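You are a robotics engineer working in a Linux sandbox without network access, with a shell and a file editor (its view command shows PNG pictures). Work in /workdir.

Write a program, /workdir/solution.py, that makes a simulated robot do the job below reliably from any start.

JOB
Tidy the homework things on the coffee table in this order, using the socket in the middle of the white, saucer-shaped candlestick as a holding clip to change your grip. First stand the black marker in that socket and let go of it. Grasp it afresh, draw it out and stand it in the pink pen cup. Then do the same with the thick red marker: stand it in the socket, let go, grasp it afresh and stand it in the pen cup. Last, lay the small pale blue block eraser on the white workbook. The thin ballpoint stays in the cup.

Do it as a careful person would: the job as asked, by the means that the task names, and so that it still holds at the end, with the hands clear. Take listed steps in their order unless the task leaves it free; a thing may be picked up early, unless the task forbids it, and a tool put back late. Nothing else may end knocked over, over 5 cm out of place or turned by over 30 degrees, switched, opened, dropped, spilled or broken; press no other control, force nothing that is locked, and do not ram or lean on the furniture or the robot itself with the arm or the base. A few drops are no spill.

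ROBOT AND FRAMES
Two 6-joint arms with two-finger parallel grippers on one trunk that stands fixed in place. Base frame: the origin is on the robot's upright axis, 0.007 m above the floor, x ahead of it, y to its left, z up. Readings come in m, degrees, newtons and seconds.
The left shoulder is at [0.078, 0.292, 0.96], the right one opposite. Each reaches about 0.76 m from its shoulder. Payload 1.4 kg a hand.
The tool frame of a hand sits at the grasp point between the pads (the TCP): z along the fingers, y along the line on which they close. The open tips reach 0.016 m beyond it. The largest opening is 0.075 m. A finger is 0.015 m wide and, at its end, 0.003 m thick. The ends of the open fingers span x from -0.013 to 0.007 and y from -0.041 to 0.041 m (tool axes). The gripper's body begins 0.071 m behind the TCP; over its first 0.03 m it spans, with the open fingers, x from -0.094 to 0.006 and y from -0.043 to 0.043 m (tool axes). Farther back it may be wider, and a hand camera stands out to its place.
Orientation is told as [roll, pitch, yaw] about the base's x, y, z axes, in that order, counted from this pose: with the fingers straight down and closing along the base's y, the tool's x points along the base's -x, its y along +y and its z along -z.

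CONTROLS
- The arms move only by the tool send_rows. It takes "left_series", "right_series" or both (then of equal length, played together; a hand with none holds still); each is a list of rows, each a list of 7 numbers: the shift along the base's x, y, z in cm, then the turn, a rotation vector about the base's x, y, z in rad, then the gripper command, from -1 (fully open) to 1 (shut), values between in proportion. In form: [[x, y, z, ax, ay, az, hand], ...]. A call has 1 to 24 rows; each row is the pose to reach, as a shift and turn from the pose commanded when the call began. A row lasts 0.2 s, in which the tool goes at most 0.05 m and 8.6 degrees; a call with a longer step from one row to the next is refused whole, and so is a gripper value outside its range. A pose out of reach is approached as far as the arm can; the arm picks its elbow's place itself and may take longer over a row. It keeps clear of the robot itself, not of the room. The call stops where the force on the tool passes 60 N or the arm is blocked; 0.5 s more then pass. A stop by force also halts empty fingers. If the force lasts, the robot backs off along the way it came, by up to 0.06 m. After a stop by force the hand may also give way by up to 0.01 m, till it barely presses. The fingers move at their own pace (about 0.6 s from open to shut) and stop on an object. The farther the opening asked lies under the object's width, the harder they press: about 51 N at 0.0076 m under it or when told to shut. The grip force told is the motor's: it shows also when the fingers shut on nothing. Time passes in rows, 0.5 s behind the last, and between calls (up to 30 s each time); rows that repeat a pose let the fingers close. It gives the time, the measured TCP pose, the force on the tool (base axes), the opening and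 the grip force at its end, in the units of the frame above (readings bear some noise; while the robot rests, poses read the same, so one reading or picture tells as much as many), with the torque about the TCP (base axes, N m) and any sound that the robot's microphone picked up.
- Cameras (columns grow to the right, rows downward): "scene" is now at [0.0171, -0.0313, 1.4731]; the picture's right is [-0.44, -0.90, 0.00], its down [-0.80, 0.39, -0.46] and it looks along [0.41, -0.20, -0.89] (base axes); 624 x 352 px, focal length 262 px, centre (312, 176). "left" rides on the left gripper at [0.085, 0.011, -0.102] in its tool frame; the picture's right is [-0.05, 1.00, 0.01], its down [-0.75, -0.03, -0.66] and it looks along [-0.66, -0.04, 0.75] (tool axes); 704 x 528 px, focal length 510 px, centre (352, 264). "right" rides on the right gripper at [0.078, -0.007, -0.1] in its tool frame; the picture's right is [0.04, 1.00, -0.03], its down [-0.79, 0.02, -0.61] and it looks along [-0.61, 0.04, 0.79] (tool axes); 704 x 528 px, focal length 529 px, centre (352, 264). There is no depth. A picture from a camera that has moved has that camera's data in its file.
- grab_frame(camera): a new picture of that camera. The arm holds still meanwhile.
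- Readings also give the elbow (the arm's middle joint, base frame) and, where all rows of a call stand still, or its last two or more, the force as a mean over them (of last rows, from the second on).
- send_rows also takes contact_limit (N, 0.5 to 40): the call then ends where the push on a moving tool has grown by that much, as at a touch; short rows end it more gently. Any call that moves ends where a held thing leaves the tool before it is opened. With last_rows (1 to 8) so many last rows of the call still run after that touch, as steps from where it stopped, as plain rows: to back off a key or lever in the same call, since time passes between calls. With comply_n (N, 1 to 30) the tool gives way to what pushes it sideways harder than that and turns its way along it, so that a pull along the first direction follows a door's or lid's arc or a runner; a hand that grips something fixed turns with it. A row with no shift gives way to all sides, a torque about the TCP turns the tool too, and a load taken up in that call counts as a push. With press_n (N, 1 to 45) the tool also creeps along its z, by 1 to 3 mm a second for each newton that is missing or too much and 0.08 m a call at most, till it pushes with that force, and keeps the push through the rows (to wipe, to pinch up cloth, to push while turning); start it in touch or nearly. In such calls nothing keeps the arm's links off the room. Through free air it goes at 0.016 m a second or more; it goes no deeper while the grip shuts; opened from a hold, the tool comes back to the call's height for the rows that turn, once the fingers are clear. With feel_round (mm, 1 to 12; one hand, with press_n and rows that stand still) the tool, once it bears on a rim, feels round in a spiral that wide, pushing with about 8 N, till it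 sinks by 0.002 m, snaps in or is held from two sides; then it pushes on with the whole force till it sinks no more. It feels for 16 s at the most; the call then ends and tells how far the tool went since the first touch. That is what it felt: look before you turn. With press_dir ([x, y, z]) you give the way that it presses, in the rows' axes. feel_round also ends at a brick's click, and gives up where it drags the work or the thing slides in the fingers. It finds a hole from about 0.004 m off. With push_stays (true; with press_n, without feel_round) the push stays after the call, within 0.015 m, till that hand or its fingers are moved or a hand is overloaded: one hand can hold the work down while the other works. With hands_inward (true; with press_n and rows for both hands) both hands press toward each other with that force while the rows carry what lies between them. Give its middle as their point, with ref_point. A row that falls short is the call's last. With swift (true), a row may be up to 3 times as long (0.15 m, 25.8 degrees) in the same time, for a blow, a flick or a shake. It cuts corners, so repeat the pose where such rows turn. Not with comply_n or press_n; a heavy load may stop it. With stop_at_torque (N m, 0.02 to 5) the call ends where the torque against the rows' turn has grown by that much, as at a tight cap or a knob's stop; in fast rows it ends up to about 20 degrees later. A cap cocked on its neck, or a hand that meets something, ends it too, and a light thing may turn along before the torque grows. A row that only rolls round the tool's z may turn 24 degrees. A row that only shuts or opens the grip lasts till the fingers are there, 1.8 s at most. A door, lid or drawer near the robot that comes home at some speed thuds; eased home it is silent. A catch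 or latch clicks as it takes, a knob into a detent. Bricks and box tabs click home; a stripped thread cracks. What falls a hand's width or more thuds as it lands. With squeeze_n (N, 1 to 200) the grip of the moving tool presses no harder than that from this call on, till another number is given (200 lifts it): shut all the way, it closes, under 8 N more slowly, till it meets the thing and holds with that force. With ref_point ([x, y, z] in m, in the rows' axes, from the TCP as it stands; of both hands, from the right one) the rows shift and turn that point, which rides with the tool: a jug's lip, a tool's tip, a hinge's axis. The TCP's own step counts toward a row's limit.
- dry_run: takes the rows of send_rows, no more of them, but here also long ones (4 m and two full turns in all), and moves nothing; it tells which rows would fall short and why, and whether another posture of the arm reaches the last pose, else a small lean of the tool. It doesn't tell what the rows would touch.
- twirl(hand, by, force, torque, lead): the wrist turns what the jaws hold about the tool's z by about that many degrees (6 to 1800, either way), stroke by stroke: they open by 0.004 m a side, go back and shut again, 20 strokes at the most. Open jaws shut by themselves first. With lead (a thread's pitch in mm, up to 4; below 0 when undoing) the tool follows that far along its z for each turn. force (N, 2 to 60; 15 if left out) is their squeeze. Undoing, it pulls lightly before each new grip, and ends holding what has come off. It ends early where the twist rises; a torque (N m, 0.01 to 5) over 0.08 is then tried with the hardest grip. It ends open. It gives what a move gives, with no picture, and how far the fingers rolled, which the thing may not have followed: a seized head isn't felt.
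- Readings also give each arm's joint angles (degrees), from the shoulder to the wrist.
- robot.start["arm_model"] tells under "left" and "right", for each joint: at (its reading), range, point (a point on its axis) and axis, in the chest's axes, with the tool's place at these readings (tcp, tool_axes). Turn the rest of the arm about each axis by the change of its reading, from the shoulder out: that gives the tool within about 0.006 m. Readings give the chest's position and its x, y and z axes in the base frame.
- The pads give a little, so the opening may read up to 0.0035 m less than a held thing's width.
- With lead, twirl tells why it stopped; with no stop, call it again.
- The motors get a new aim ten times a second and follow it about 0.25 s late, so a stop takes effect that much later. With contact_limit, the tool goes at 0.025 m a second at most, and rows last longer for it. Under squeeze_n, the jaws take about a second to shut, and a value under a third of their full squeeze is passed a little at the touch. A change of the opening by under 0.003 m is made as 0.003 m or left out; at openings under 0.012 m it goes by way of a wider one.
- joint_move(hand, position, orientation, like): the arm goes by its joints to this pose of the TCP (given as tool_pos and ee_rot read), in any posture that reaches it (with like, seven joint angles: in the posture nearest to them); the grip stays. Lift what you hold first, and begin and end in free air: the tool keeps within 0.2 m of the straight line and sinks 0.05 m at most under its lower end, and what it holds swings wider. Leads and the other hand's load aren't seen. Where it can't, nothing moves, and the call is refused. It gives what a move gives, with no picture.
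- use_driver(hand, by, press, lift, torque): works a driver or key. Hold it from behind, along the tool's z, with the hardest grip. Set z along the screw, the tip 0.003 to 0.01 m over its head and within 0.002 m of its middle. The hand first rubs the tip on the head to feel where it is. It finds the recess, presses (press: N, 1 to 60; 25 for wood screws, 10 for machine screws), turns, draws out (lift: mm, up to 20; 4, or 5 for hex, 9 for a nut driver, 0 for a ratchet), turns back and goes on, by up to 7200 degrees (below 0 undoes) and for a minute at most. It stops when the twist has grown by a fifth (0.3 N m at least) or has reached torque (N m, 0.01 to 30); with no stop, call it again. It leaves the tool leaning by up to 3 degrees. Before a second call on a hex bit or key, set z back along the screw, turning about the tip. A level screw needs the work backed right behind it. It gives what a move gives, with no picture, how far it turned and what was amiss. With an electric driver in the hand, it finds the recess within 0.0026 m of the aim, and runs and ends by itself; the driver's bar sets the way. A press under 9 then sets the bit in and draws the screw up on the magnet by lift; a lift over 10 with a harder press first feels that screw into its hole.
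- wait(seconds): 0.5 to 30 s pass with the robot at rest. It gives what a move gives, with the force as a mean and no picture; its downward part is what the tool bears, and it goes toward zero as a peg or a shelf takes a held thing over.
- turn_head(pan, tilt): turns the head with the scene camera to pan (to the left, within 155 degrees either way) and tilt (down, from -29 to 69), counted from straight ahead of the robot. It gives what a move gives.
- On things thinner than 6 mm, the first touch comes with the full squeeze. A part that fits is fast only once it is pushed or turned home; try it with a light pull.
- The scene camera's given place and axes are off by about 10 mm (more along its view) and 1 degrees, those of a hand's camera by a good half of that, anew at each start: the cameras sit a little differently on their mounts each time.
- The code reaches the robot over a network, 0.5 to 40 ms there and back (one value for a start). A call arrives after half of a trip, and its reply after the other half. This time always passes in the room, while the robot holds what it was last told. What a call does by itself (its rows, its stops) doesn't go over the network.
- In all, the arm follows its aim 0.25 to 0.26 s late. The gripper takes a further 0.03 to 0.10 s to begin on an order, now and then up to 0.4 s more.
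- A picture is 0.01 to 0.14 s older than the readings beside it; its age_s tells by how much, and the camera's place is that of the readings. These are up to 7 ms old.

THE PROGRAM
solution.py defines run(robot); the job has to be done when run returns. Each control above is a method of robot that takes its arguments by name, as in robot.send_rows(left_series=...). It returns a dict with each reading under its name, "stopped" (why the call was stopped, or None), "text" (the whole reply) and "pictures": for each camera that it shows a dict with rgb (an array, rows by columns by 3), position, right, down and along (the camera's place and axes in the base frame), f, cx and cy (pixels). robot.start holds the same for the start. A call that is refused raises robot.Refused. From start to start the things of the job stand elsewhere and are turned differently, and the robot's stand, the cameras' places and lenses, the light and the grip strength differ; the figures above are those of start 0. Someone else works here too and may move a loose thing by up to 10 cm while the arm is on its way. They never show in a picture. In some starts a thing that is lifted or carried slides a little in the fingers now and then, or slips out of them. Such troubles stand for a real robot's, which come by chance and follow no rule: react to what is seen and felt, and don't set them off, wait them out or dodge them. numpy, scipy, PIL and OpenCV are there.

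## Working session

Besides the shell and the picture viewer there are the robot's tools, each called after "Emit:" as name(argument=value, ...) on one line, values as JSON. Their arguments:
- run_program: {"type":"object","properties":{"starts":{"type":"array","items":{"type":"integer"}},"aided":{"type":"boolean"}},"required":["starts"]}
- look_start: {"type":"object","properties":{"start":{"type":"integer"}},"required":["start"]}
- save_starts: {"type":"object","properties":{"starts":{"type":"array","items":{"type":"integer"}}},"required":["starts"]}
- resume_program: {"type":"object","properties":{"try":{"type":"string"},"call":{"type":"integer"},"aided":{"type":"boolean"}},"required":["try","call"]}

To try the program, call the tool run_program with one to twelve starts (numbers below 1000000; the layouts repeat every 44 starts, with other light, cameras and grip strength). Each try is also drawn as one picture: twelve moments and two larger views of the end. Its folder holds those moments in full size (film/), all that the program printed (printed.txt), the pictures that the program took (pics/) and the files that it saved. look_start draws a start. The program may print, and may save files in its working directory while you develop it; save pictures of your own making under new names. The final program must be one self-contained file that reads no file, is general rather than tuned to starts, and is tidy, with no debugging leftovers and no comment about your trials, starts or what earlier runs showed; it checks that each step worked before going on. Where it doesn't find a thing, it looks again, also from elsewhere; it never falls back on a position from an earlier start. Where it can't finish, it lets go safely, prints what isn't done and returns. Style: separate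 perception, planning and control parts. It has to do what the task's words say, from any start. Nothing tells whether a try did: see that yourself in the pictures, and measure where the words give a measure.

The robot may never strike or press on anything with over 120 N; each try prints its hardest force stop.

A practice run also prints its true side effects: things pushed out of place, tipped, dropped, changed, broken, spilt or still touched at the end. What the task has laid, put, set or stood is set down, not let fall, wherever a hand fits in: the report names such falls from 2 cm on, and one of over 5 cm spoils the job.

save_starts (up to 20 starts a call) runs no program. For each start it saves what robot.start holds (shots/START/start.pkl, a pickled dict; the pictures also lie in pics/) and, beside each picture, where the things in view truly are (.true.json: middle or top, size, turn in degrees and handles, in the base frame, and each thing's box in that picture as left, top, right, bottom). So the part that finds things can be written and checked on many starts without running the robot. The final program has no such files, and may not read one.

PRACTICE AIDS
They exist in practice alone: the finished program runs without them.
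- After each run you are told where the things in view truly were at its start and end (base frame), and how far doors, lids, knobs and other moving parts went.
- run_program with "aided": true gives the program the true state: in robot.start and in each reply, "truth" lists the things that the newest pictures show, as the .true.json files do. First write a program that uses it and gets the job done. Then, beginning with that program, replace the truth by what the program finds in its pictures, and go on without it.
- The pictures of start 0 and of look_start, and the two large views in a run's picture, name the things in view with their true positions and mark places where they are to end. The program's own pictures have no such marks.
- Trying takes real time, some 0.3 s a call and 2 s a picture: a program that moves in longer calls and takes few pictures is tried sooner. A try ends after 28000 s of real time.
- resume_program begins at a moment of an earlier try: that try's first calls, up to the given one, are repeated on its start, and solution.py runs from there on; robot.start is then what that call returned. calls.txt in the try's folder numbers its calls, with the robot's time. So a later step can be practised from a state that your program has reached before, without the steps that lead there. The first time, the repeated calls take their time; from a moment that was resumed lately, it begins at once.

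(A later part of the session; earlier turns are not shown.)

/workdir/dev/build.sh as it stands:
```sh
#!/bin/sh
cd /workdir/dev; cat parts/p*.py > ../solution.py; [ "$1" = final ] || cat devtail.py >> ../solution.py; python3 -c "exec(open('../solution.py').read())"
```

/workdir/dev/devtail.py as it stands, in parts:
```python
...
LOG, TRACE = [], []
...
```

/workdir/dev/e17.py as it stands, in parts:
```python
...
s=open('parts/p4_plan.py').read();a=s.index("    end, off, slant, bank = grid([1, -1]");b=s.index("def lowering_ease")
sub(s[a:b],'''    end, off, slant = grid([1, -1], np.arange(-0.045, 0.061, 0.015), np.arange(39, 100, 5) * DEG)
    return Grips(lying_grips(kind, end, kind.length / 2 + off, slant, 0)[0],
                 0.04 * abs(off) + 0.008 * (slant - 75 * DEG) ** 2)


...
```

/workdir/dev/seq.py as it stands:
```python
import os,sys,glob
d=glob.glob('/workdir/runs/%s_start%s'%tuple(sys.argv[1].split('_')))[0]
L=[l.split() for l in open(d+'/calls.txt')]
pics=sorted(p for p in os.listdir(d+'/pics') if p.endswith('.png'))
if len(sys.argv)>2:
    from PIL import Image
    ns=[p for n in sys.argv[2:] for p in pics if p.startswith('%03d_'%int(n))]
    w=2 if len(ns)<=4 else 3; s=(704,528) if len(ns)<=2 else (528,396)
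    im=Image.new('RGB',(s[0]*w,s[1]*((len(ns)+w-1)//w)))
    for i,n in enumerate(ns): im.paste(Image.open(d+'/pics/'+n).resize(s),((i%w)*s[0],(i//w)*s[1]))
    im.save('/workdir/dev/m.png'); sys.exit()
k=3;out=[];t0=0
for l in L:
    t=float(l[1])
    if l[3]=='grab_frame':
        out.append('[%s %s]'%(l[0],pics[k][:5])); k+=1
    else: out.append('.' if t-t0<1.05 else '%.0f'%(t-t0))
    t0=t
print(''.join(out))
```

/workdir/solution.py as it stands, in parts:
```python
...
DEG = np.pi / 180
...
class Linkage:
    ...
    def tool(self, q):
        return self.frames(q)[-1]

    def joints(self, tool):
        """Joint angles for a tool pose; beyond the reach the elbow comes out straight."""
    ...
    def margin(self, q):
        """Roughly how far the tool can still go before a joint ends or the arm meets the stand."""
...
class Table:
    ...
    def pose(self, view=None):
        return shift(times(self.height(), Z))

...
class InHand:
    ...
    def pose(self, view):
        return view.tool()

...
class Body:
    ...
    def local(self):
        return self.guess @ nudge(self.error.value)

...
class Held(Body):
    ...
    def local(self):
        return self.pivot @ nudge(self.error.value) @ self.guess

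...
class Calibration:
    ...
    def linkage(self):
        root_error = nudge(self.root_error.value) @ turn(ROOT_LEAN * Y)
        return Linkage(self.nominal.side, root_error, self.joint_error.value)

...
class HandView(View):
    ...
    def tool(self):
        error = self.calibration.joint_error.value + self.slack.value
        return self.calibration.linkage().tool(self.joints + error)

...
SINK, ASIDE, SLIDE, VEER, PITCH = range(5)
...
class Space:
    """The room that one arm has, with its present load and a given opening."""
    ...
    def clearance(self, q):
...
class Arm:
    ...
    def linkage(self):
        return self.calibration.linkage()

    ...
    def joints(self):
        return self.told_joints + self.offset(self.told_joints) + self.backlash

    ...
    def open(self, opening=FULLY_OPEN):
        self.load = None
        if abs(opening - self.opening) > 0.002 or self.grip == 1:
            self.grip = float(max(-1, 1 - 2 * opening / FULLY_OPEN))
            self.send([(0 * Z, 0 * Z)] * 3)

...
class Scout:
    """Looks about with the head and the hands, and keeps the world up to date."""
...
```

View /workdir/dev/m.png

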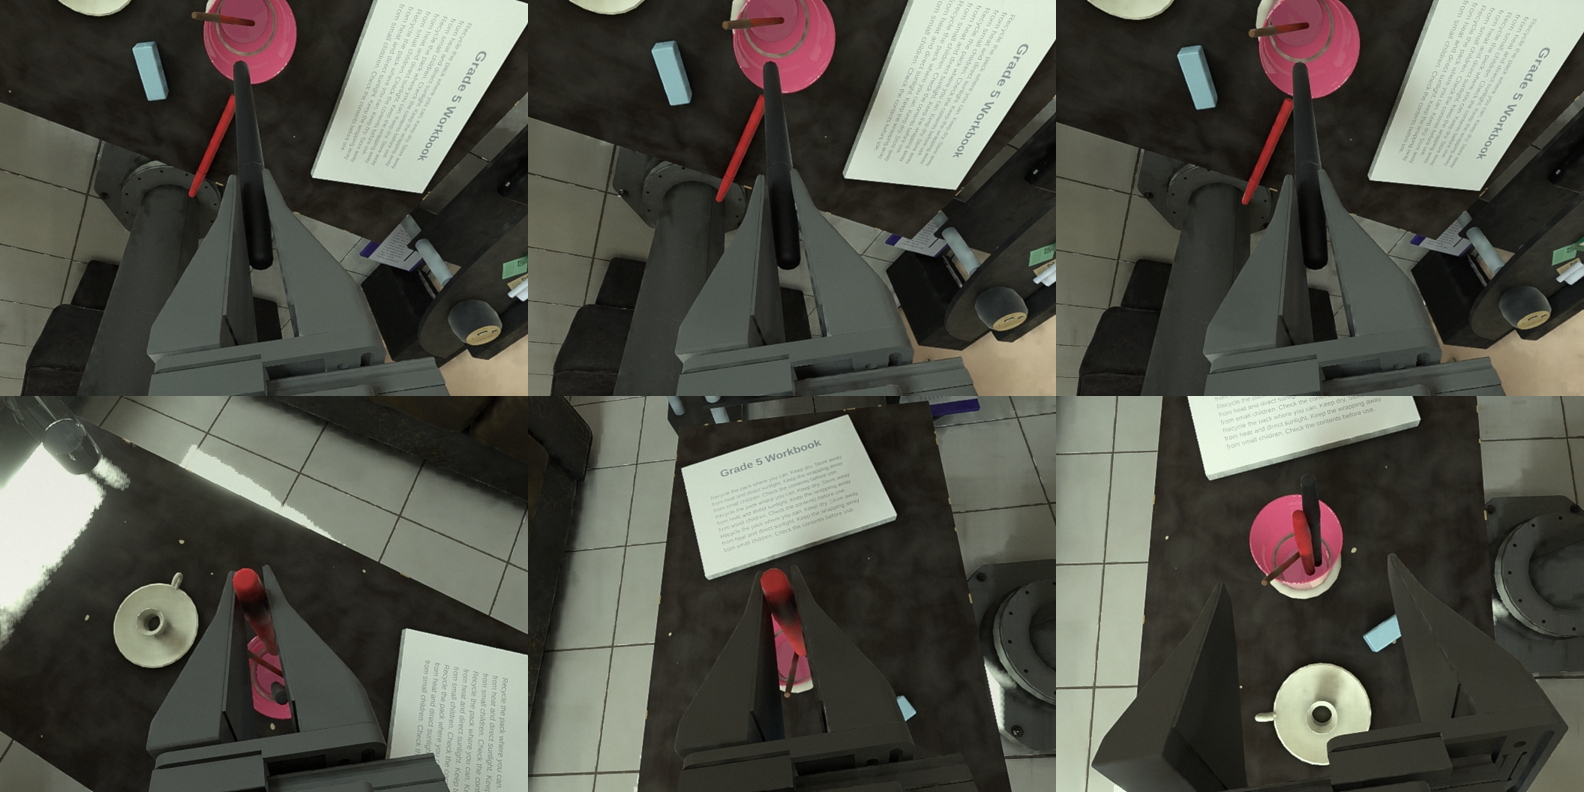

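Emit:
run_program(starts=[5918,5963,6008,6053,6099,6144,6189,6235,6280])

```text
start 5918: the program ran to its end; ended at 578 s after 337 calls; force stops 0; side effects: none; picture: runs/058_start5918/film.png
truly, at the start (base frame, m): marker middle [0.368, 0.014, 0.431], turned -86.0 degrees; white candlestick top [0.494, 0.254, 0.428], turned 4.0 degrees; marker middle [0.355, 0.035, 0.431], turned -86.0 degrees; eraser middle [0.371, 0.205, 0.436], turned -180.0 degrees; workbook middle [0.554, -0.227, 0.43], turned 33.0 degrees; ballpoint pen middle [0.522, 0.095, 0.51], turned 81.0 degrees; enamel candlestick middle [0.507, 0.255, 0.44], turned 4.0 degrees; pen cup middle [0.542, 0.093, 0.486], turned 82.0 degrees; coffee table middle [0.513, 0.115, 0.207], turned -87.0 degrees; glass middle [0.649, 0.501, 0.488], turned -86.0 degrees
truly, at the end (base frame, m): marker middle [0.568, 0.087, 0.53], turned -86.0 degrees; white candlestick top [0.495, 0.254, 0.428], turned 5.0 degrees; eraser middle [0.553, -0.23, 0.45], turned -98.0 degrees; workbook middle [0.554, -0.227, 0.43], turned 33.0 degrees; round speaker pairing button middle [0.335, -0.82, 0.469], slid to -0.0 (shut 0.0, open 0.002)
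truly, parts that move: round speaker pairing button slides from 0 (shut) to 2 (open) mm: -0 at the start, -0 to -0 on the way, -0 at the end

start 5963: the program ran to its end; ended at 449 s after 281 calls; force stops 0; side effects: none; picture: runs/058_start5963/film.png
truly, at the start (base frame, m): marker middle [0.308, -0.26, 0.435], turned -90.0 degrees; white candlestick top [0.453, -0.03, 0.433], turned 0.0 degrees; marker middle [0.296, -0.237, 0.435], turned -90.0 degrees; eraser middle [0.354, -0.069, 0.441], turned -26.0 degrees; workbook middle [0.431, -0.453, 0.434], turned -173.0 degrees; ballpoint pen middle [0.482, -0.208, 0.514], turned 145.0 degrees; enamel candlestick middle [0.465, -0.03, 0.445], turned 0.0 degrees; pen cup middle [0.492, -0.192, 0.49], turned 146.0 degrees; coffee table middle [0.461, -0.17, 0.211], turned -92.0 degrees
truly, at the end (base frame, m): marker middle [0.48, -0.189, 0.539], turned 45.0 degrees; white candlestick top [0.457, -0.027, 0.433], turned 0.0 degrees; marker middle [0.5, -0.198, 0.524], turned -30.0 degrees; eraser middle [0.432, -0.453, 0.455], turned -83.0 degrees; workbook middle [0.431, -0.453, 0.434], turned -173.0 degrees

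start 6008: the program ran to its end; ended at 1066 s after 598 calls; force stops 0; side effects: none; picture: runs/058_start6008/film.png
truly, at the start (base frame, m): marker middle [0.397, -0.081, 0.444], turned -89.0 degrees; white candlestick top [0.547, 0.2, 0.442], turned 1.0 degrees; marker middle [0.391, -0.012, 0.444], turned -89.0 degrees; eraser middle [0.371, 0.138, 0.45], turned 81.0 degrees; workbook middle [0.588, -0.27, 0.443], turned -172.0 degrees; ballpoint pen middle [0.587, 0.064, 0.523], turned -34.0 degrees; pen cup middle [0.576, 0.047, 0.499], turned -33.0 degrees; enamel candlestick middle [0.56, 0.2, 0.454], turned 1.0 degrees; coffee table middle [0.558, 0.06, 0.215], turned -91.0 degrees
truly, at the end (base frame, m): marker middle [0.561, 0.072, 0.547], turned 150.0 degrees; white candlestick top [0.55, 0.201, 0.442], turned 1.0 degrees; marker middle [0.389, 0.07, 0.444], turned -32.0 degrees; eraser middle [0.371, 0.138, 0.45], turned 81.0 degrees; workbook middle [0.588, -0.27, 0.443], turned -172.0 degrees
Trying again: the red marker is not seen where it was.
Trying again: the left arm has no clear way.
Trying again: the left arm has no clear way.
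Trying again: the left arm has no clear way.
Trying again: the left arm has no clear way.
Trying again: the left arm has no clear way.
Trying again: the left arm has no clear way.
Trying again: the left arm has no clear way.
Trying again: the left arm has no clear way.
Trying again: the left arm has no clear way.
Trying again: the left arm has no clear way.
Trying again: the left arm has no clear way.
Trying again: the left arm has no clear way.
Trying again: the left arm has no clear way.
Trying again: the left arm has no clear way.
Trying again: the left arm has no clear way.
Trying again: the left arm has no clear way.
Trying again: the left arm has no clear way.
Trying again: the left arm has no clear way.
Trying again: the left arm has no clear way.
Trying again: the left arm has no clear way.
Trying again: the left arm has no clear way.
Trying again: the left arm has no clear way.
Trying again: the left arm has no clear way.
Not done, as the left arm has no clear way: stand the red marker in the cup; lay the eraser on the workbook.

start 6053: the program ran to its end; ended at 629 s after 396 calls; force stops 0; side effects: none; picture: runs/058_start6053/film.png
truly, at the start (base frame, m): marker middle [0.321, -0.018, 0.445], turned -90.0 degrees; white candlestick top [0.467, 0.212, 0.443], turned 0.0 degrees; marker middle [0.309, 0.004, 0.445], turned -90.0 degrees; eraser middle [0.337, 0.158, 0.451], turned 106.0 degrees; workbook middle [0.495, -0.254, 0.445], turned -97.0 degrees; enamel candlestick middle [0.48, 0.212, 0.455], turned 0.0 degrees; ballpoint pen middle [0.507, 0.053, 0.524], turned -91.0 degrees; pen cup middle [0.487, 0.052, 0.5], turned -90.0 degrees; glass middle [0.643, 0.45, 0.503], turned -90.0 degrees; coffee table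 middle [0.475, 0.072, 0.22], turned -92.0 degrees
truly, at the end (base frame, m): marker middle [0.486, 0.042, 0.549], turned -163.0 degrees; white candlestick top [0.469, 0.211, 0.443], turned 1.0 degrees; marker middle [0.484, 0.063, 0.534], turned 176.0 degrees; eraser middle [0.497, -0.254, 0.465], turned -67.0 degrees; workbook middle [0.495, -0.254, 0.445], turned -97.0 degrees
Trying again: the eraser slipped out of the fingers.

start 6099: the program ran to its end; ended at 797 s after 465 calls; force stops 0; side effects: none; picture: runs/058_start6099/film.png
truly, at the start (base frame, m): marker middle [0.267, -0.175, 0.448], turned -92.0 degrees; white candlestick top [0.431, 0.1, 0.446], turned -2.0 degrees; marker middle [0.264, -0.105, 0.448], turned -92.0 degrees; eraser middle [0.285, 0.03, 0.455], turned 145.0 degrees; workbook middle [0.41, -0.352, 0.448], turned -159.0 degrees; ballpoint pen middle [0.468, -0.092, 0.527], turned -132.0 degrees; pen cup middle [0.452, -0.08, 0.503], turned -131.0 degrees; enamel candlestick middle [0.443, 0.1, 0.458], turned -2.0 degrees; coffee table middle [0.435, -0.04, 0.216], turned -93.0 degrees; glass middle [0.617, 0.345, 0.506], turned -92.0 degrees
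truly, at the end (base frame, m): marker middle [0.426, -0.093, 0.55], turned 54.0 degrees; white candlestick top [0.43, 0.102, 0.446], turned -2.0 degrees; pen cup top [0.452, -0.08, 0.445], turned -131.0 degrees; marker middle [0.459, -0.07, 0.537], turned -117.0 degrees; eraser middle [0.408, -0.355, 0.469], turned 89.0 degrees; workbook middle [0.41, -0.352, 0.448], turned -159.0 degrees
Trying again: the black marker is not seen where it was.
Trying again: the black marker slipped out of the fingers.

start 6144: the program ran to its end; ended at 585 s after 345 calls; force stops 0; side effects: none; picture: runs/058_start6144/film.png
truly, at the start (base frame, m): marker middle [0.385, -0.025, 0.443], turned -90.0 degrees; white candlestick top [0.531, 0.202, 0.441], turned 0.0 degrees; marker middle [0.373, -0.003, 0.443], turned -90.0 degrees; eraser middle [0.351, 0.045, 0.449], turned 18.0 degrees; workbook middle [0.56, -0.25, 0.443], turned -171.0 degrees; enamel candlestick middle [0.544, 0.202, 0.453], turned 0.0 degrees; pen cup middle [0.551, 0.037, 0.499], turned -137.0 degrees; ballpoint pen middle [0.565, 0.023, 0.523], turned -138.0 degrees; coffee table middle [0.538, 0.062, 0.221], turned -92.0 degrees
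truly, at the end (base frame, m): marker middle [0.547, 0.026, 0.548], turned 91.0 degrees; white candlestick top [0.534, 0.203, 0.441], turned -1.0 degrees; marker middle [0.552, 0.061, 0.531], turned -36.0 degrees; eraser middle [0.563, -0.251, 0.463], turned -41.0 degrees; workbook middle [0.56, -0.25, 0.443], turned -171.0 degrees

start 6189: the program ran to its end; ended at 630 s after 369 calls; force stops 0; side effects: none; picture: runs/058_start6189/film.png
truly, at the start (base frame, m): marker middle [0.277, -0.128, 0.452], turned -86.0 degrees; white candlestick top [0.415, 0.159, 0.45], turned 4.0 degrees; marker middle [0.268, -0.06, 0.452], turned -86.0 degrees; eraser middle [0.298, -0.005, 0.457], turned 172.0 degrees; workbook middle [0.433, -0.328, 0.452], turned 136.0 degrees; ballpoint pen middle [0.434, -0.021, 0.531], turned 73.0 degrees; pen cup middle [0.454, -0.026, 0.507], turned 74.0 degrees; enamel candlestick middle [0.427, 0.16, 0.462], turned 4.0 degrees; coffee table middle [0.432, 0.02, 0.222], turned -88.0 degrees; glass middle [0.577, 0.416, 0.51], turned -86.0 degrees
truly, at the end (base frame, m): marker middle [0.449, -0.013, 0.556], turned 178.0 degrees; white candlestick top [0.414, 0.159, 0.45], turned 3.0 degrees; pen cup top [0.455, -0.027, 0.449], turned 74.0 degrees; marker middle [0.451, -0.037, 0.541], turned 21.0 degrees; eraser middle [0.43, -0.325, 0.471], turned 125.0 degrees; workbook middle [0.433, -0.328, 0.452], turned 136.0 degrees; glass middle [0.577, 0.416, 0.51], turned -86.0 degrees

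start 6235: the program ran to its end; ended at 684 s after 403 calls; force stops 0; side effects: none; picture: runs/058_start6235/film.png
truly, at the start (base frame, m): marker middle [0.357, -0.104, 0.435], turned -92.0 degrees; white candlestick top [0.511, 0.12, 0.433], turned -2.0 degrees; marker middle [0.346, -0.081, 0.435], turned -92.0 degrees; eraser middle [0.411, 0.057, 0.441], turned -69.0 degrees; workbook middle [0.513, -0.368, 0.435], turned 157.0 degrees; ballpoint pen middle [0.536, -0.059, 0.514], turned -121.0 degrees; pen cup middle [0.519, -0.05, 0.49], turned -120.0 degrees; enamel candlestick middle [0.523, 0.12, 0.445], turned -2.0 degrees; coffee table middle [0.513, -0.02, 0.211], turned -94.0 degrees
truly, at the end (base frame, m): marker middle [0.513, -0.026, 0.532], turned -125.0 degrees; white candlestick top [0.512, 0.116, 0.433], turned -4.0 degrees; pen cup top [0.519, -0.048, 0.432], turned -121.0 degrees; marker middle [0.48, 0.099, 0.44], turned -152.0 degrees; eraser middle [0.517, -0.366, 0.455], turned -132.0 degrees; workbook middle [0.518, -0.364, 0.435], turned 157.0 degrees
Trying again: the red marker did not go down to the bottom of the cup.

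start 6280: the program ran to its end; ended at 763 s after 433 calls; force stops 0; side effects: none; picture: runs/058_start6280/film.png
truly, at the start (base frame, m): marker middle [0.537, 0.084, 0.447], turned 94.0 degrees; white candlestick top [0.408, -0.157, 0.445], turned -176.0 degrees; marker middle [0.551, 0.062, 0.447], turned 94.0 degrees; eraser middle [0.566, -0.078, 0.454], turned 132.0 degrees; workbook middle [0.354, 0.33, 0.447], turned -175.0 degrees; ballpoint pen middle [0.363, -0.038, 0.527], turned -160.0 degrees; pen cup middle [0.356, -0.02, 0.503], turned -159.0 degrees; enamel candlestick middle [0.395, -0.158, 0.457], turned -176.0 degrees; glass middle [0.249, -0.409, 0.505], turned 94.0 degrees; coffee table middle [0.39, -0.018, 0.221], turned 92.0 degrees
truly, at the end (base frame, m): marker middle [0.336, -0.043, 0.551], turned -140.0 degrees; white candlestick top [0.407, -0.156, 0.445], turned -176.0 degrees; pen cup top [0.356, -0.02, 0.444], turned -159.0 degrees; marker middle [0.367, -0.018, 0.536], turned 26.0 degrees; eraser middle [0.352, 0.328, 0.468], turned -145.0 degrees; workbook middle [0.354, 0.33, 0.447], turned -175.0 degrees; glass middle [0.249, -0.409, 0.505], turned 94.0 degrees
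Trying again: the red marker is not seen where it was.
```

```bash
cd /workdir/dev; python3 seq.py 058_6235 | tail -c 1000
```

```text
28 036_r]5[30 039_r]4[32 041_r]53[35 045_r]3[37 048_r]8.[40 052_r]73[43 056_r]5[45 059_r]4[47 061_r]3[49 064_r]4[51 066_r]4[53 069_r]10[55 072_r]21111.....[66 084_r]212311........1215[85 106_r]3[87 108_r]8252[92 115_l]11111......[104 128_l]31263[110 135_l]2[112 137_l]2[114 139_l]3[116 141_l]31[119 145_l]41[122 148_l]51.......1.....2222[142 170_l]62[145 173_l]6[147 176_l]3[149 178_l]3[151 180_l]3[153 182_l]221231111266.[167 198_l]211..............1....22112[195 228_l]3[197 230_l]7363[202 236_r]7364[207 242_l]21111....[217 252_l]21261[223 259_l]2[225 261_l]2[227 263_l]3[229 265_l]31[232 268_l]51[235 271_l]51.......1.....21[253 290_l]111....22[263 301_l]11....21[272 310_l]11......1....12222[291 330_l]4[293 332_l]4[295 334_l]2[297 336_l]4[299 338_l]852[303 343_l]221131511265[316 357_l]211....22[326 367_l]2[328 369_l]3[330 371_l]6[332 374_l]31....................12123[360 403_l]2[362 405_l]8151[367 410_r]6.[370 413_r]62[373 417_r]21111...3126[386 430_s]21.......1215[400 444_r]4[402 446_r]5
```

```bash
cd /workdir/dev; python3 seq.py 058_6235 343 357 374 403 405 371
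```

```text
(no output)
```

View /workdir/dev/m.png

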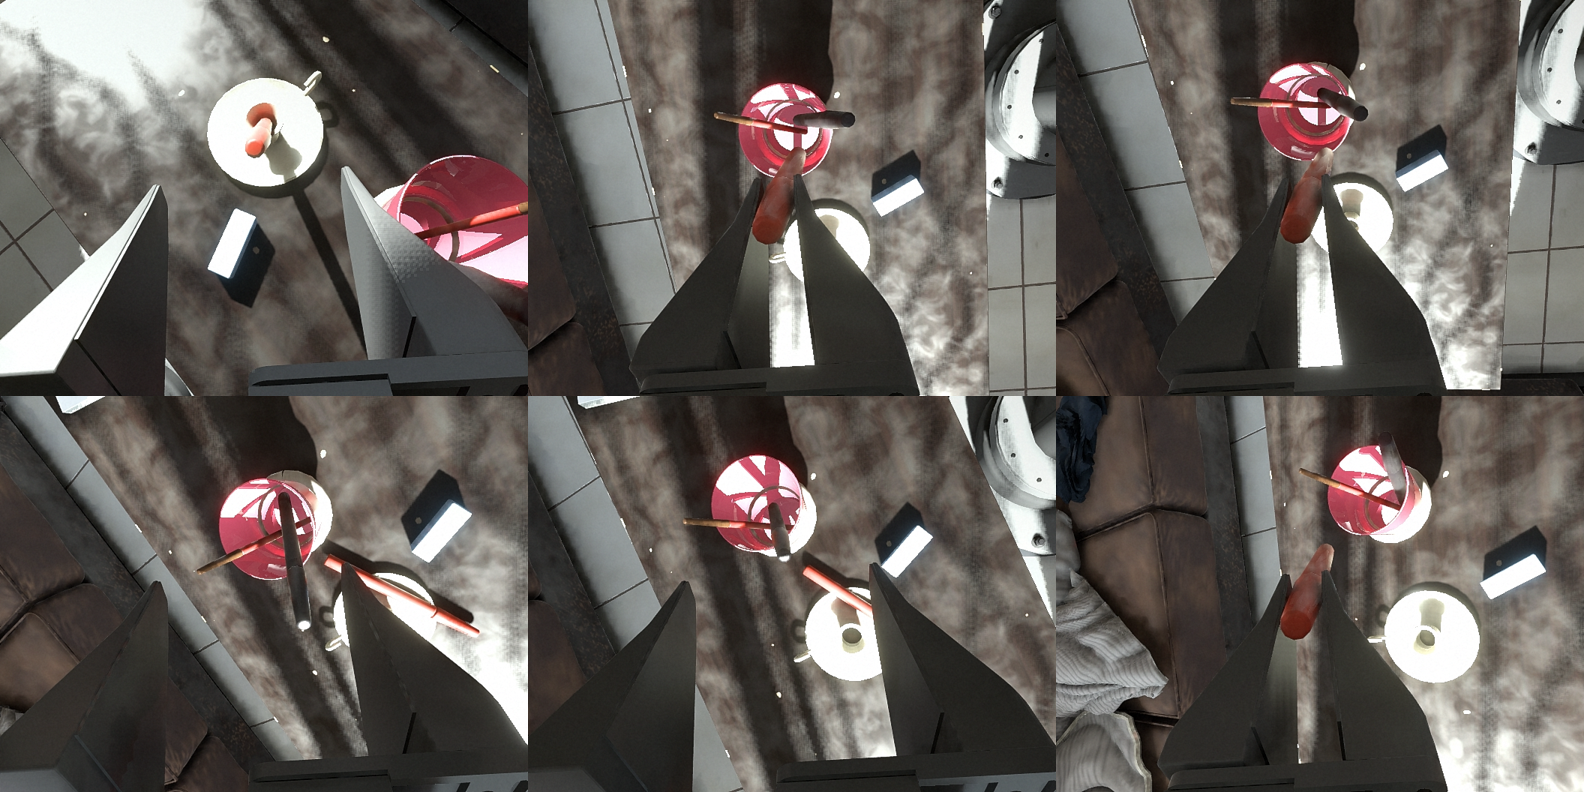

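```bash
cd /workdir/dev; ls ../runs | tail -2; md5sum ../solution.py; cat > inj6.py <<'E'

# more detail in the trace; no faults
_mh = measure_held
def measure_held(load, views):
    b = _mh(load, views); e = b.error.value
    TRACE[-1] += ' well %d end %.2f slant %.0f->%.0f slide %.0f' % (b.well_seen, b.end_clearness, *[np.arctan2(P[0, 2], -P[2, 2]) / DEG for P in (load.local(), b.local())], e[SLIDE] * 1e3); return b
_travel, _D = Scout.travel, []
def _tr(s, arm, joints):
    try: return _travel(s, arm, joints)
    except Setback as e:
        if 'clear way' in str(e):
            sp = Space(arm, s.world, other_stays=True)
            TRACE.append('%d NOWAY from %.4f to %.4f margin %.4f at %s' % (len(LOG) - 1, sp.clearance(arm.joints()), sp.clearance(joints), arm.linkage().margin(joints), [f.name for f in traceback.extract_stack() if f.name not in ('g', '_tr')][-4:]))
            if len(_D) < 3:
                _D.append(dict(side=arm.side, q0=arm.joints(), q1=joints, caps=sp.capsules, balls=sp.balls, floor=sp.floor, explored=sp.explored.data, tool0=arm.pose(), tool1=arm.linkage().tool(joints),
                               load=arm.load and arm.load.local(), things={k.name: b.pose() for k, b in s.world.things.items()}))
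                pickle.dump(_D, open('noway.pkl', 'wb'))
        raise
Scout.travel = _tr
E
./build.sh; cat inj6.py >> ../solution.py
```

```text
058_start6235
058_start6280
44f912eb536949d750548beecf85817f  ../solution.py
```

Emit:
run_program(starts=[6235,6008,6053,5828], aided=true)

```text
start 6235: the program ran to its end; ended at 624 s after 382 calls; force stops 0; side effects: none; picture: runs/059_start6235/film.png
truly, at the start (base frame, m): marker middle [0.357, -0.104, 0.435], turned -92.0 degrees; white candlestick top [0.511, 0.12, 0.433], turned -2.0 degrees; marker middle [0.346, -0.081, 0.435], turned -92.0 degrees; eraser middle [0.411, 0.057, 0.441], turned -69.0 degrees; workbook middle [0.513, -0.368, 0.435], turned 157.0 degrees; ballpoint pen middle [0.536, -0.059, 0.514], turned -121.0 degrees; pen cup middle [0.519, -0.05, 0.49], turned -120.0 degrees; enamel candlestick middle [0.523, 0.12, 0.445], turned -2.0 degrees; coffee table middle [0.513, -0.02, 0.211], turned -94.0 degrees
truly, at the end (base frame, m): marker middle [0.495, -0.055, 0.533], turned 98.0 degrees; white candlestick top [0.513, 0.118, 0.433], turned -3.0 degrees; marker middle [0.509, -0.028, 0.523], turned -74.0 degrees; eraser middle [0.517, -0.369, 0.455], turned -133.0 degrees; workbook middle [0.513, -0.368, 0.435], turned 157.0 degrees

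start 6008: the program ran to its end; ended at 505 s after 302 calls; force stops 0; side effects: none; picture: runs/059_start6008/film.png
truly, at the start (base frame, m): marker middle [0.397, -0.081, 0.444], turned -89.0 degrees; white candlestick top [0.547, 0.2, 0.442], turned 1.0 degrees; marker middle [0.391, -0.012, 0.444], turned -89.0 degrees; eraser middle [0.371, 0.138, 0.45], turned 81.0 degrees; workbook middle [0.588, -0.27, 0.443], turned -172.0 degrees; ballpoint pen middle [0.587, 0.064, 0.523], turned -34.0 degrees; pen cup middle [0.576, 0.047, 0.499], turned -33.0 degrees; enamel candlestick middle [0.56, 0.2, 0.454], turned 1.0 degrees; coffee table middle [0.558, 0.06, 0.215], turned -91.0 degrees
truly, at the end (base frame, m): marker middle [0.551, 0.038, 0.546], turned 86.0 degrees; white candlestick top [0.549, 0.2, 0.442], turned 1.0 degrees; marker middle [0.59, 0.023, 0.532], turned -78.0 degrees; eraser middle [0.594, -0.272, 0.464], turned 18.0 degrees; workbook middle [0.591, -0.269, 0.443], turned -172.0 degrees

start 6053: the program ran to its end; ended at 602 s after 376 calls; force stops 0; side effects: none; picture: runs/059_start6053/film.png
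truly, at the start (base frame, m): marker middle [0.321, -0.018, 0.445], turned -90.0 degrees; white candlestick top [0.467, 0.212, 0.443], turned 0.0 degrees; marker middle [0.309, 0.004, 0.445], turned -90.0 degrees; eraser middle [0.337, 0.158, 0.451], turned 106.0 degrees; workbook middle [0.495, -0.254, 0.445], turned -97.0 degrees; enamel candlestick middle [0.48, 0.212, 0.455], turned 0.0 degrees; ballpoint pen middle [0.507, 0.053, 0.524], turned -91.0 degrees; pen cup middle [0.487, 0.052, 0.5], turned -90.0 degrees; glass middle [0.643, 0.45, 0.503], turned -90.0 degrees; coffee table middle [0.475, 0.072, 0.22], turned -92.0 degrees
truly, at the end (base frame, m): marker middle [0.487, 0.04, 0.549], turned -162.0 degrees; white candlestick top [0.468, 0.212, 0.443], turned 0.0 degrees; marker middle [0.487, 0.063, 0.534], turned -177.0 degrees; eraser middle [0.497, -0.255, 0.465], turned -7.0 degrees; workbook middle [0.495, -0.254, 0.445], turned -97.0 degrees

start 5828: the program ran to its end; ended at 657 s after 377 calls; force stops 0; side effects: none; picture: runs/059_start5828/film.png
truly, at the start (base frame, m): marker middle [0.386, -0.045, 0.45], turned -89.0 degrees; white candlestick top [0.536, 0.235, 0.448], turned 1.0 degrees; marker middle [0.38, 0.023, 0.45], turned -89.0 degrees; eraser middle [0.456, 0.136, 0.457], turned 123.0 degrees; workbook middle [0.576, -0.208, 0.45], turned -165.0 degrees; enamel candlestick middle [0.549, 0.235, 0.46], turned 1.0 degrees; ballpoint pen middle [0.563, 0.077, 0.53], turned -2.0 degrees; pen cup middle [0.564, 0.057, 0.506], turned -1.0 degrees; coffee table middle [0.547, 0.095, 0.222], turned -91.0 degrees; glass middle [0.71, 0.482, 0.508], turned -89.0 degrees
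truly, at the end (base frame, m): marker middle [0.58, 0.057, 0.554], turned -25.0 degrees; white candlestick top [0.537, 0.235, 0.448], turned 1.0 degrees; marker middle [0.555, 0.057, 0.539], turned 74.0 degrees; eraser middle [0.579, -0.206, 0.471], turned -95.0 degrees; workbook middle [0.576, -0.208, 0.45], turned -165.0 degrees; round speaker pairing button middle [0.186, -0.83, 0.478], slid to -0.0 (shut 0.0, open 0.002)
truly, parts that move: round speaker pairing button slides from 0 (shut) to 2 (open) mm: -0 at the start, -0 to -0 on the way, -0 at the end
Trying again: the black marker is not seen where it was.
Trying again: the black marker is not seen where it was.
```

```bash
cd /workdir/dev; ./build.sh final; md5sum ../solution.py
```

```text
44f912eb536949d750548beecf85817f  ../solution.py
```

```bash
cd /workdir/dev; md5sum ../solution.py; python3 seq.py 058_6008 | grep -o "\[1[5-9][0-9] .*" | cut -c1-1700; cat ../runs/058_start6008/pics/$(ls ../runs/058_start6008/pics | grep json | tail -1); grep -h measure_held ../runs/059_*/trace.txt | awk '{print $1,$2,$5,$6,$7,$8,$9,$10,$11,$12,$13,$14}' | sed 's/measure_held(//' | awk 'NR%7==0'
```

```text
44f912eb536949d750548beecf85817f  ../solution.py
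[152 181_l]2[154 184_l]5[156 186_l]4[158 188_l]21111.....[169 200_l]225[173 204_l]4[175 207_l]6154[180 213_r]10[182 215_r]11111.....[193 227_r]312511........1223[212 247_r]6262[217 253_l]11111.....[228 265_l]3126[233 270_l]2[235 272_l]42[238 275_l]2[240 277_l]2[242 280_l]462[246 284_l]62[249 287_l]2[251 289_l]44[254 293_l]4[256 295_l]2[258 297_l]4511........1224[275 315_l]6[277 317_l]6[279 319_l]11111.....[290 331_l]3125[295 336_l]2[297 338_l]42[300 342_l]2[302 344_l]2[304 346_l]42[307 349_l]2[309 351_l]2[311 353_l]4651[316 359_l]65.[320 363_l]2[322 365_l]4511........1215[339 383_l]5[341 385_l]4[343 387_l]21111.....[354 399_l]2125[359 404_l]2[361 406_l]42[364 409_l]2[366 411_l]2[368 413_l]462[372 418_l]62[375 421_l]2[377 423_l]4651[382 428_l]65.[386 433_l]2[388 435_l]4511........12223[406 453_l]4[408 456_l]21111.....[419 467_l]3225[424 472_l]2[426 474_l]43[429 477_l]4[431 479_l]2[433 482_l]465.[438 487_l]65.[442 491_l]2[444 493_l]4652[449 499_l]652[453 503_l]2[455 505_l]4511........12223[473 524_l]5[475 526_l]11111.....[486 537_l]3125[491 542_l]2[493 544_l]42[496 547_l]2[498 549_l]2[500 551_l]43[503 555_l]3[505 557_l]2[507 559_l]42[510 562_l]2[512 564_l]2[514 566_l]4511........1224[531 583_l]5[533 586_l]11111.....[544 597_l]3125[549 602_l]2[551 604_l]465.[556 609_l]66.[560 614_l]2[562 616_l]42[565 619_l]2[567 621_l]2[569 623_l]4651[574 628_l]651[578 632_l]2[580 634_l]4511..1.....121253
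{"position": [0.4906, 0.094, 0.7734], "right": [0.6943, -0.7181, -0.0477], "down": [-0.6875, -0.6422, -0.3389], "along": [0.2128, 0.2681, -0.9396], "f": 434.0, "cx": 352.0, "cy": 264.0, "age_s": 0.015}160 black black marker:0.47 well 0 end 0.00 slant -55->-55 slide 1
267 red red marker:0.57 well 1 end 0.77 slant 11->11 slide 1
124 black black marker:0.60 well 1 end 0.79 slant 10->11 slide 2
228 red red marker:0.50 well 1 end 0.00 slant -40->-39 slide 0
126 black black marker:0.59 well 1 end 0.75 slant 10->10 slide 1
274 red red marker:0.58 well 1 end 0.54 slant 9->10 slide 0
163 black black marker:0.59 well 1 end 0.64 slant 20->20 slide -1
313 red red marker:0.44 well 1 end 0.69 slant 20->20 slide 2
```

```bash
cd /workdir/dev; python3 seq.py 058_6008 265 270 272 275 336 338
```

```text
(no output)
```

View /workdir/dev/m.png

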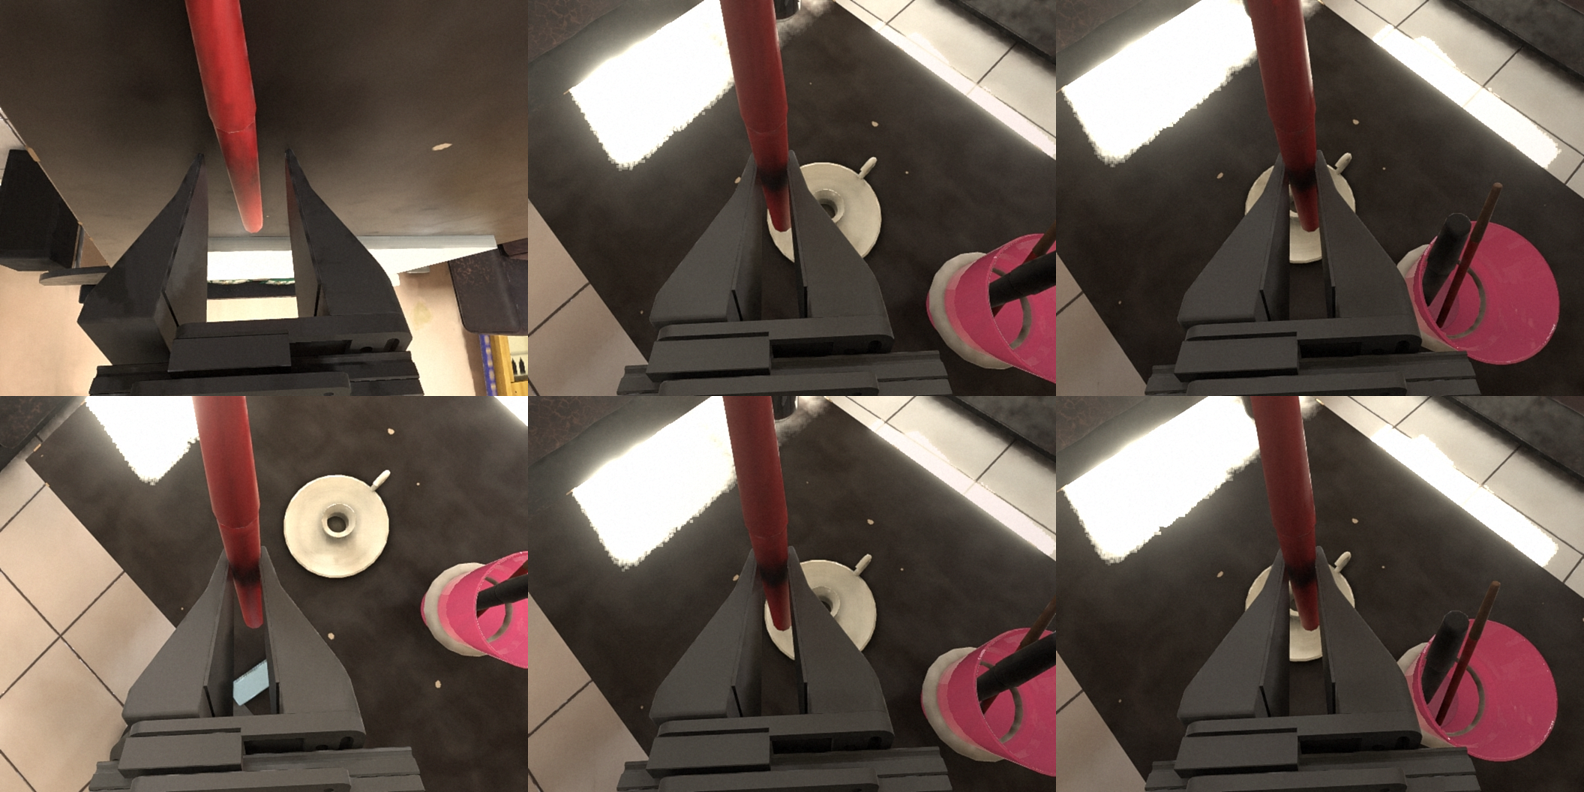

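```bash
cd /workdir/dev; cat lib.py t_mh.py t_stand.py | cut -c1-260; sed -n '/^class View/,/^class Outline/p' parts/p2_fit.py; sed -n '/^def reddish/,/^class Table/p' parts/p2_fit.py | head -70
```

```text
import pickle,glob,time,sys,os,truth as tr
from mont import mont
for _f in sorted(glob.glob('/workdir/dev/parts/p*.py')): exec(compile(open(_f).read(),_f,'exec'))
np.set_printoptions(precision=1,suppress=True,linewidth=220)
def told(st,c): return frame(Rotation.from_euler('xyz',st[c+'_ee_rot'],degrees=True).as_matrix()@np.diag([-1.,1,-1]),st[c+'_tool_pos'])
KN={'black':BLACK,'red':RED,'eraser':ERASER,'workbook':WORKBOOK,'pen cup':CUP,'white candlestick_top':CANDLESTICK,'ballpoint pen':BALLPOINT}
def tpos(T,n): return np.array(T[n].get('centre') or T[n]['top'])
def draw(view,bodies,k=1,gamma=.7):
    im=np.clip((view.rgb/255.)**gamma*255,0,255).astype(np.uint8);im[view.free==0]//=2
    im=cv2.resize(im,None,fx=k,fy=k,interpolation=cv2.INTER_CUBIC)
    for b in bodies:
        if b is None: continue
        for u in (b if isinstance(b,Outline) else Outline(b,view)).pixels:
            x,y=((u+.5)*k).astype(int)
            if 0<=x<im.shape[1] and 0<=y<im.shape[0]: im[y:y+2,x:x+2]=(0,255,0)
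    return im
class Plain(HandView):
    def __init__(s,o):
        C=o['cam'];View.__init__(s,dict(rgb=np.ascontiguousarray(cv2.imread(o['file'])[...,::-1]),f=o['f'],cx=352,cy=264,right=C[:3,0],down=C[:3,1],along=C[:3,2],position=C[:3,3]));s.o=o;s.opening=o['opening'];s.hide_hand()
    def tool(s): return s.o['tool']
    def mount(s): return inverse(s.o['tool'])@s.o['cam']
    def unknowns(s): return []
def data(pat='*'):
    for f in sorted(glob.glob(f'/workdir/dev/data/{pat}.pkl')):
        for o in pickle.load(open(f,'rb')): yield o
def world_of(o):
    W=World();W.table.error.value[0]=o['h']-.43
    for k in KN.values():
        if k.name in o['things']:
            P,rest=o['things'][k.name];b=W.resting(k,0*Z,0,.001);b.guess=shift(-o['h']*Z)@P
            if rest: W.things[k]=b
    return W
def strip(v,P,k=3,w=14,l=125):
    a=P[:3,2];c=P[:3,3];s=unit(np.cross(a,c-v.camera()[:3,3]))
    pts=c+np.arange(-l,l,1/k)[None,:,None]/1000*a+np.arange(-w,w,1/k)[:,None,None]/1000*s
    im=sample(v.rgb,v.project(pts),cv2.INTER_CUBIC);return ((im/255.)**.6*255).astype(np.uint8)
def offset(o): return (o['things']['candlestick'][0][:3,3]-tpos(o['T'],'white candlestick_top'))*LEVEL
if os.path.exists('/workdir/dev/m.png'): os.remove('/workdir/dev/m.png')
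from lib import *
def episodes(pat):
    cur=[]
    for o in data(pat):
        ok=o['load'] and o['load'][0]!='eraser' and 'candlestick' in o['things']
        if ok:
            k=KN[o['load'][0].split()[0]];e=pen_ends(o['tool']@o['load'][1],k)[0]-origin(o['things']['candlestick'][0]);ok=norm(e*LEVEL)<.04 and e[2]<.13
        if ok and (not cur or (cur[-1]['run']==o['run'] and cur[-1]['prior'][1]==o['prior'][1])): cur.append(o)
        else:
            if len(cur)>=3: yield cur[:3]
            cur=[o] if ok else []
def views_of(E):
    V=[]
    for o in E:
        W=world_of(o);v=Plain(o);k=KN[o['load'][0].split()[0]];v.hide(Outline(Held(k,o['load'][1]),v).pixels,3);o['hole']=W.detect_socket(v,W.things[CANDLESTICK],.016)
        v.hide_hand(margin=0)
        for edge in v.known_edges: cv2.polylines(v.free,[edge.round().astype(np.int32)],True,0,7)
        V.append(v)
    return V,k
if __name__=='__main__':
  seen=set()
  for E in episodes(sys.argv[1]):
    if (E[0]['run'],E[0]['prior'][1]) in seen: continue
    seen.add((E[0]['run'],E[0]['prior'][1]));V,k=views_of(E);H=E[0]['prior'][0]
    for n in ((1,2,3) if len(sys.argv)>2 else (3,)):
        views=V[:n];st=climb(Held(k,H),views,ACROSS_FINELY,SETTLED,ACROSS_FINELY);sl=climb(Held(k,H),views,ACROSS_FINELY,IN_THE_FINGERS,ACROSS_FINELY,PITCH_FINELY,SHIFT_FINELY)
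        f=lambda b:'%.2f e%.2f %s'%(b.score,lower_end_clearness(b,views),b.error.value[:5]*[1e3,1e3,1e3,57,57])
        print(E[0]['run'][1:3]+'_'+E[0]['run'][9:],k.name[0],E[0]['i'],f(st),'|',f(sl))
        if len(sys.argv)>2:
            for b in(st,sl): print('    ',*pen_edges(b,views[-1]))
from lib import *
import re
def cases(pat):
  for f in sorted(glob.glob(f'data/{pat}.pkl')):
    run=f[5:-4];D={o['i']:o for o in data(run)};I=sorted(D);seen=set()
    for l in open(f'/workdir/runs/{run}/trace.txt'):
        m=re.match(r' *(\d+) +detect_standing\(.*(pen cup|candlestick)',l)
        if m and m[1] not in seen and int(m[1]) in D:
            seen.add(m[1]);b=int(m[1]);yield run,D[I[I.index(b)-1]],D[b],CUP if m[2][0]=='p' else CANDLESTICK
def there(o,n,h):
    t=o['T'].get(n);return bool(t) and t.get('tilt',90)<50 and norm((tpos(o['T'],n)-tpos(o['T'],'pen cup' if h is CUP else 'white candlestick_top'))*LEVEL)<.045
if __name__=='__main__':
  ims=[];lab=[]
  for run,a,b,h in cases(sys.argv[1]):
    V=[Plain(a),Plain(b)];W=world_of(b);B=[];s=f'{run[9:]:3s}{b["i"]:4d} {h.name[:3]}'
    for n in ['black','red']+['ballpoint pen']*(h is CUP):
        k=KN[n];f=W.detect_standing(V,k,h,least=0);t=there(b,n,h)
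        s+=f' | {n[:3]} {"YES" if t else "no "} {f.score if f else 0:.2f}'
        if f and (t or f.score>.42): B.append(f)
        if f and t:
            W.things[k]=f;e=pen_ends(f.local(),k);s+=' r %.0f %.0f z %.0f'%(norm(e[0,:2])*1e3,norm((e[0]+(e[1]-e[0])*((.125 if h is CUP else .033)-e[0,2])/(e[1]-e[0])[2])[:2])*1e3,e[0,2]*1e3)
            if h is CUP: [v.hide(Outline(f,v).pixels,2) for v in V]
    if B: print(s,flush=True)
    if h is CUP and len(B)>1:
      for v in V:
        u=np.clip(v.project(W.things[h].position()[None]+.12*Z)[0].astype(int),140,1000);ims.append(draw(v,B)[u[1]-140:u[1]+140,u[0]-140:u[0]+140]);lab.append(s[:11])
  mont(ims[:24],cols=6,labels=lab)
class View:
    """One picture; subclasses know where its camera was."""

    def __init__(self, picture):
        self.rgb, self.focal = picture['rgb'], picture['f']
        self.centre = np.array([picture['cx'], picture['cy']]) - 0.5
        axes = Rotation.from_matrix(np.transpose([picture[k] for k in ('right', 'down', 'along')]))
        self.told = frame(axes.as_matrix(), picture['position'])
        self.free = np.pad(np.ones(np.subtract(self.rgb.shape[:2], 4), np.uint8), 2)
        self.known_edges = []

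    def pixels(self, points):
        return points[..., :2] / np.maximum(points[..., 2:], 0.01) * self.focal + self.centre

    def project(self, points):
        return self.pixels(place(inverse(self.camera()), points))

    def rays(self, pixels):
        """Directions in the camera's axes."""
        return unit(np.concatenate([(pixels - self.centre) / self.focal, 0 * pixels[..., :1] + 1], -1))

    def on_level(self, pixels, height):
        camera = self.camera()
        rays = self.rays(pixels) @ camera[:3, :3].T
        return origin(camera) + times((height - camera[2, 3]) / np.minimum(rays[..., 2], -0.05), rays)

    def shows(self, pixels):
        return sample(self.free, pixels, cv2.INTER_NEAREST) > 0

    @functools.lru_cache(maxsize=10)
    def cue(self, name):
        """The cue's picture and its slopes."""
        function, blur = CUES[name]
        image = cv2.GaussianBlur(function(*cv2.split(self.rgb.astype(np.float32))), (0, 0), blur)
        return image, slopes_of(image)

    @functools.lru_cache(maxsize=4)
    def colours(self):
        """Lightness and two hues, and their slopes along the rows and along the columns."""
        r, g, b = cv2.split(np.log(self.rgb.astype(np.float32) + 18))
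        parts = ((r + g + b) / 0.11, 0.6), ((r - g) / 0.05, 1.0), ((b - r) / 0.02, 1.2)
        image = np.dstack([cv2.GaussianBlur(part, (0, 0), blur) for part, blur in parts])
        return image, [np.ascontiguousarray(slopes) for slopes in np.dsplit(slopes_of(image), 2)]

    def duplicate(self):
        """The same view with a mask of its own."""
        view = copy.copy(self)
        view.free = self.free.copy()
        return view

    def hide(self, pixels, margin):
        polygon = [np.clip(pixels, -9999, 9999).round().astype(np.int32)]
        cv2.fillPoly(self.free, polygon, 0)
        cv2.polylines(self.free, polygon, True, 0, 2 * margin)


class SceneView(View):
    def __init__(self, picture, mount_error):
        super().__init__(picture)
        self.mount_error, self.slack = mount_error, Unknown(*[0.003] * 3, *[0.2 * DEG] * 3)

    def camera(self):
        return self.told @ nudge(self.mount_error.value + self.slack.value)

    def unknowns(self):
        return [self.mount_error, self.slack]


class Calibration:
    """How an arm's root, its joints and its camera's mount differ from what the robot tells."""

    def __init__(self, side):
        self.nominal, self.done = Linkage(side), False
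        self.root_error = Unknown(0.009, 0.003, 0.003, 0.003, 0.006, 0.003)
        self.joint_error = Unknown(*np.array([1, 1.3, 2.2, 3.5, 2, 3]) * DEG)
        self.mount_error = Unknown(0.006, 0.006, 0.012, *[0.6 * DEG] * 3)

    def linkage(self):
        root_error = nudge(self.root_error.value) @ turn(ROOT_LEAN * Y)
        return Linkage(self.nominal.side, root_error, self.joint_error.value)

    def unknowns(self):
        return [self.root_error, self.joint_error, self.mount_error]


class HandView(View):
    def __init__(self, picture, calibration, told_joints, backlash, opening):
        super().__init__(picture)
        self.calibration, self.opening = calibration, opening
        self.joints = told_joints + backlash + calibration.nominal.droop(told_joints)
        self.told_mount = inverse(calibration.nominal.tool(told_joints)) @ self.told
        self.slack = Unknown(*[0.06 * DEG] * 6)

    def tool(self):
        error = self.calibration.joint_error.value + self.slack.value
        return self.calibration.linkage().tool(self.joints + error)

    def mount(self):
        return self.told_mount @ nudge(self.calibration.mount_error.value)

    def camera(self):
        return self.tool() @ self.mount()

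    def unknowns(self):
        return self.calibration.unknowns() + [self.slack]

    def hide_hand(self, margin=3):
        """Mask the hand and nothing else."""
        self.free = np.pad(np.ones(np.subtract(self.rgb.shape[:2], 4), np.uint8), 2)
        base = np.array([(-0.075, 0.002, -0.06), (0.006, 0, -0.08), (0.006, 0.028, -0.07)])
        finger = np.vstack([Finger.EDGE, base]) + (self.opening / 2 + 0.001 * (margin == 0)) * Y
        body = np.array([(6, -70, -67), (6, 70, -67), (6, 70, -120), (6, -70, -120)]) / 1000
        for part in (finger, finger * [1, -1, 1], body):
            self.hide(self.pixels(place(inverse(self.mount()), part)), margin)


class Outline:
def reddish(r, g, b):
    return r > 1.15 * g + 10


def pale_blue(r, g, b):
    """Blue, or washed out by the sun."""
    return (b > 50) & (b > 0.98 * r) & (g > 0.98 * r) | (np.min([r, g, b], 0) > 175)


def partly_black(r, g, b):
    """For rows of pixels across a pen, which mirrors other colours on most of its width."""
    return ((r < 1.15 * g + 8) & (b < 1.4 * g + 8) & (g < 170)).any(-1)


def red_not_black(r, g, b):
    return reddish(r, g, b).any(-1) & ~partly_black(r, g, b)


def any_colour(r, g, b):
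    return r >= 0


CANDLESTICK = Kind('candlestick', lathe((0.0584, 0.009)), 'white', whitish)
SOCKET = Kind('socket', place(shift(0.033 * Z) @ turn(-0.19 * Y), lathe((0.011, 0))), 'dark', any_colour)
CUP = Kind('pen cup', lathe((0.0355, 0.0515), (0.0431, 0.125)), 'red', reddish)
WORKBOOK = Kind('workbook', block(0.297, 0.21, 0.014), 'white', whitish, (0.01, 0.01, 0.01), 1.5)
ERASER = Kind('eraser', block(0.060, 0.0225, 0.026), 'blue', pale_blue, (0.06, 0.07, 0.07), 6)
BLACK = Pen('black marker', 0.215, 0.0075, 'bluish', partly_black)
RED = Pen('red marker', 0.185, 0.0075, 'red', red_not_black)
BALLPOINT = Pen('ballpoint', 0.175, 0.004, 'dark', lambda r, g, b: any_colour(r, g, b).any(-1))

SOCKET_FLOOR, SOCKET_TOP = 0.005, 0.035
CUP_FLOOR, CUP_TOP, CUP_FLOOR_RADIUS, CUP_TOP_RADIUS = 0.004, 0.125, 0.0215, 0.040


class Table:
```

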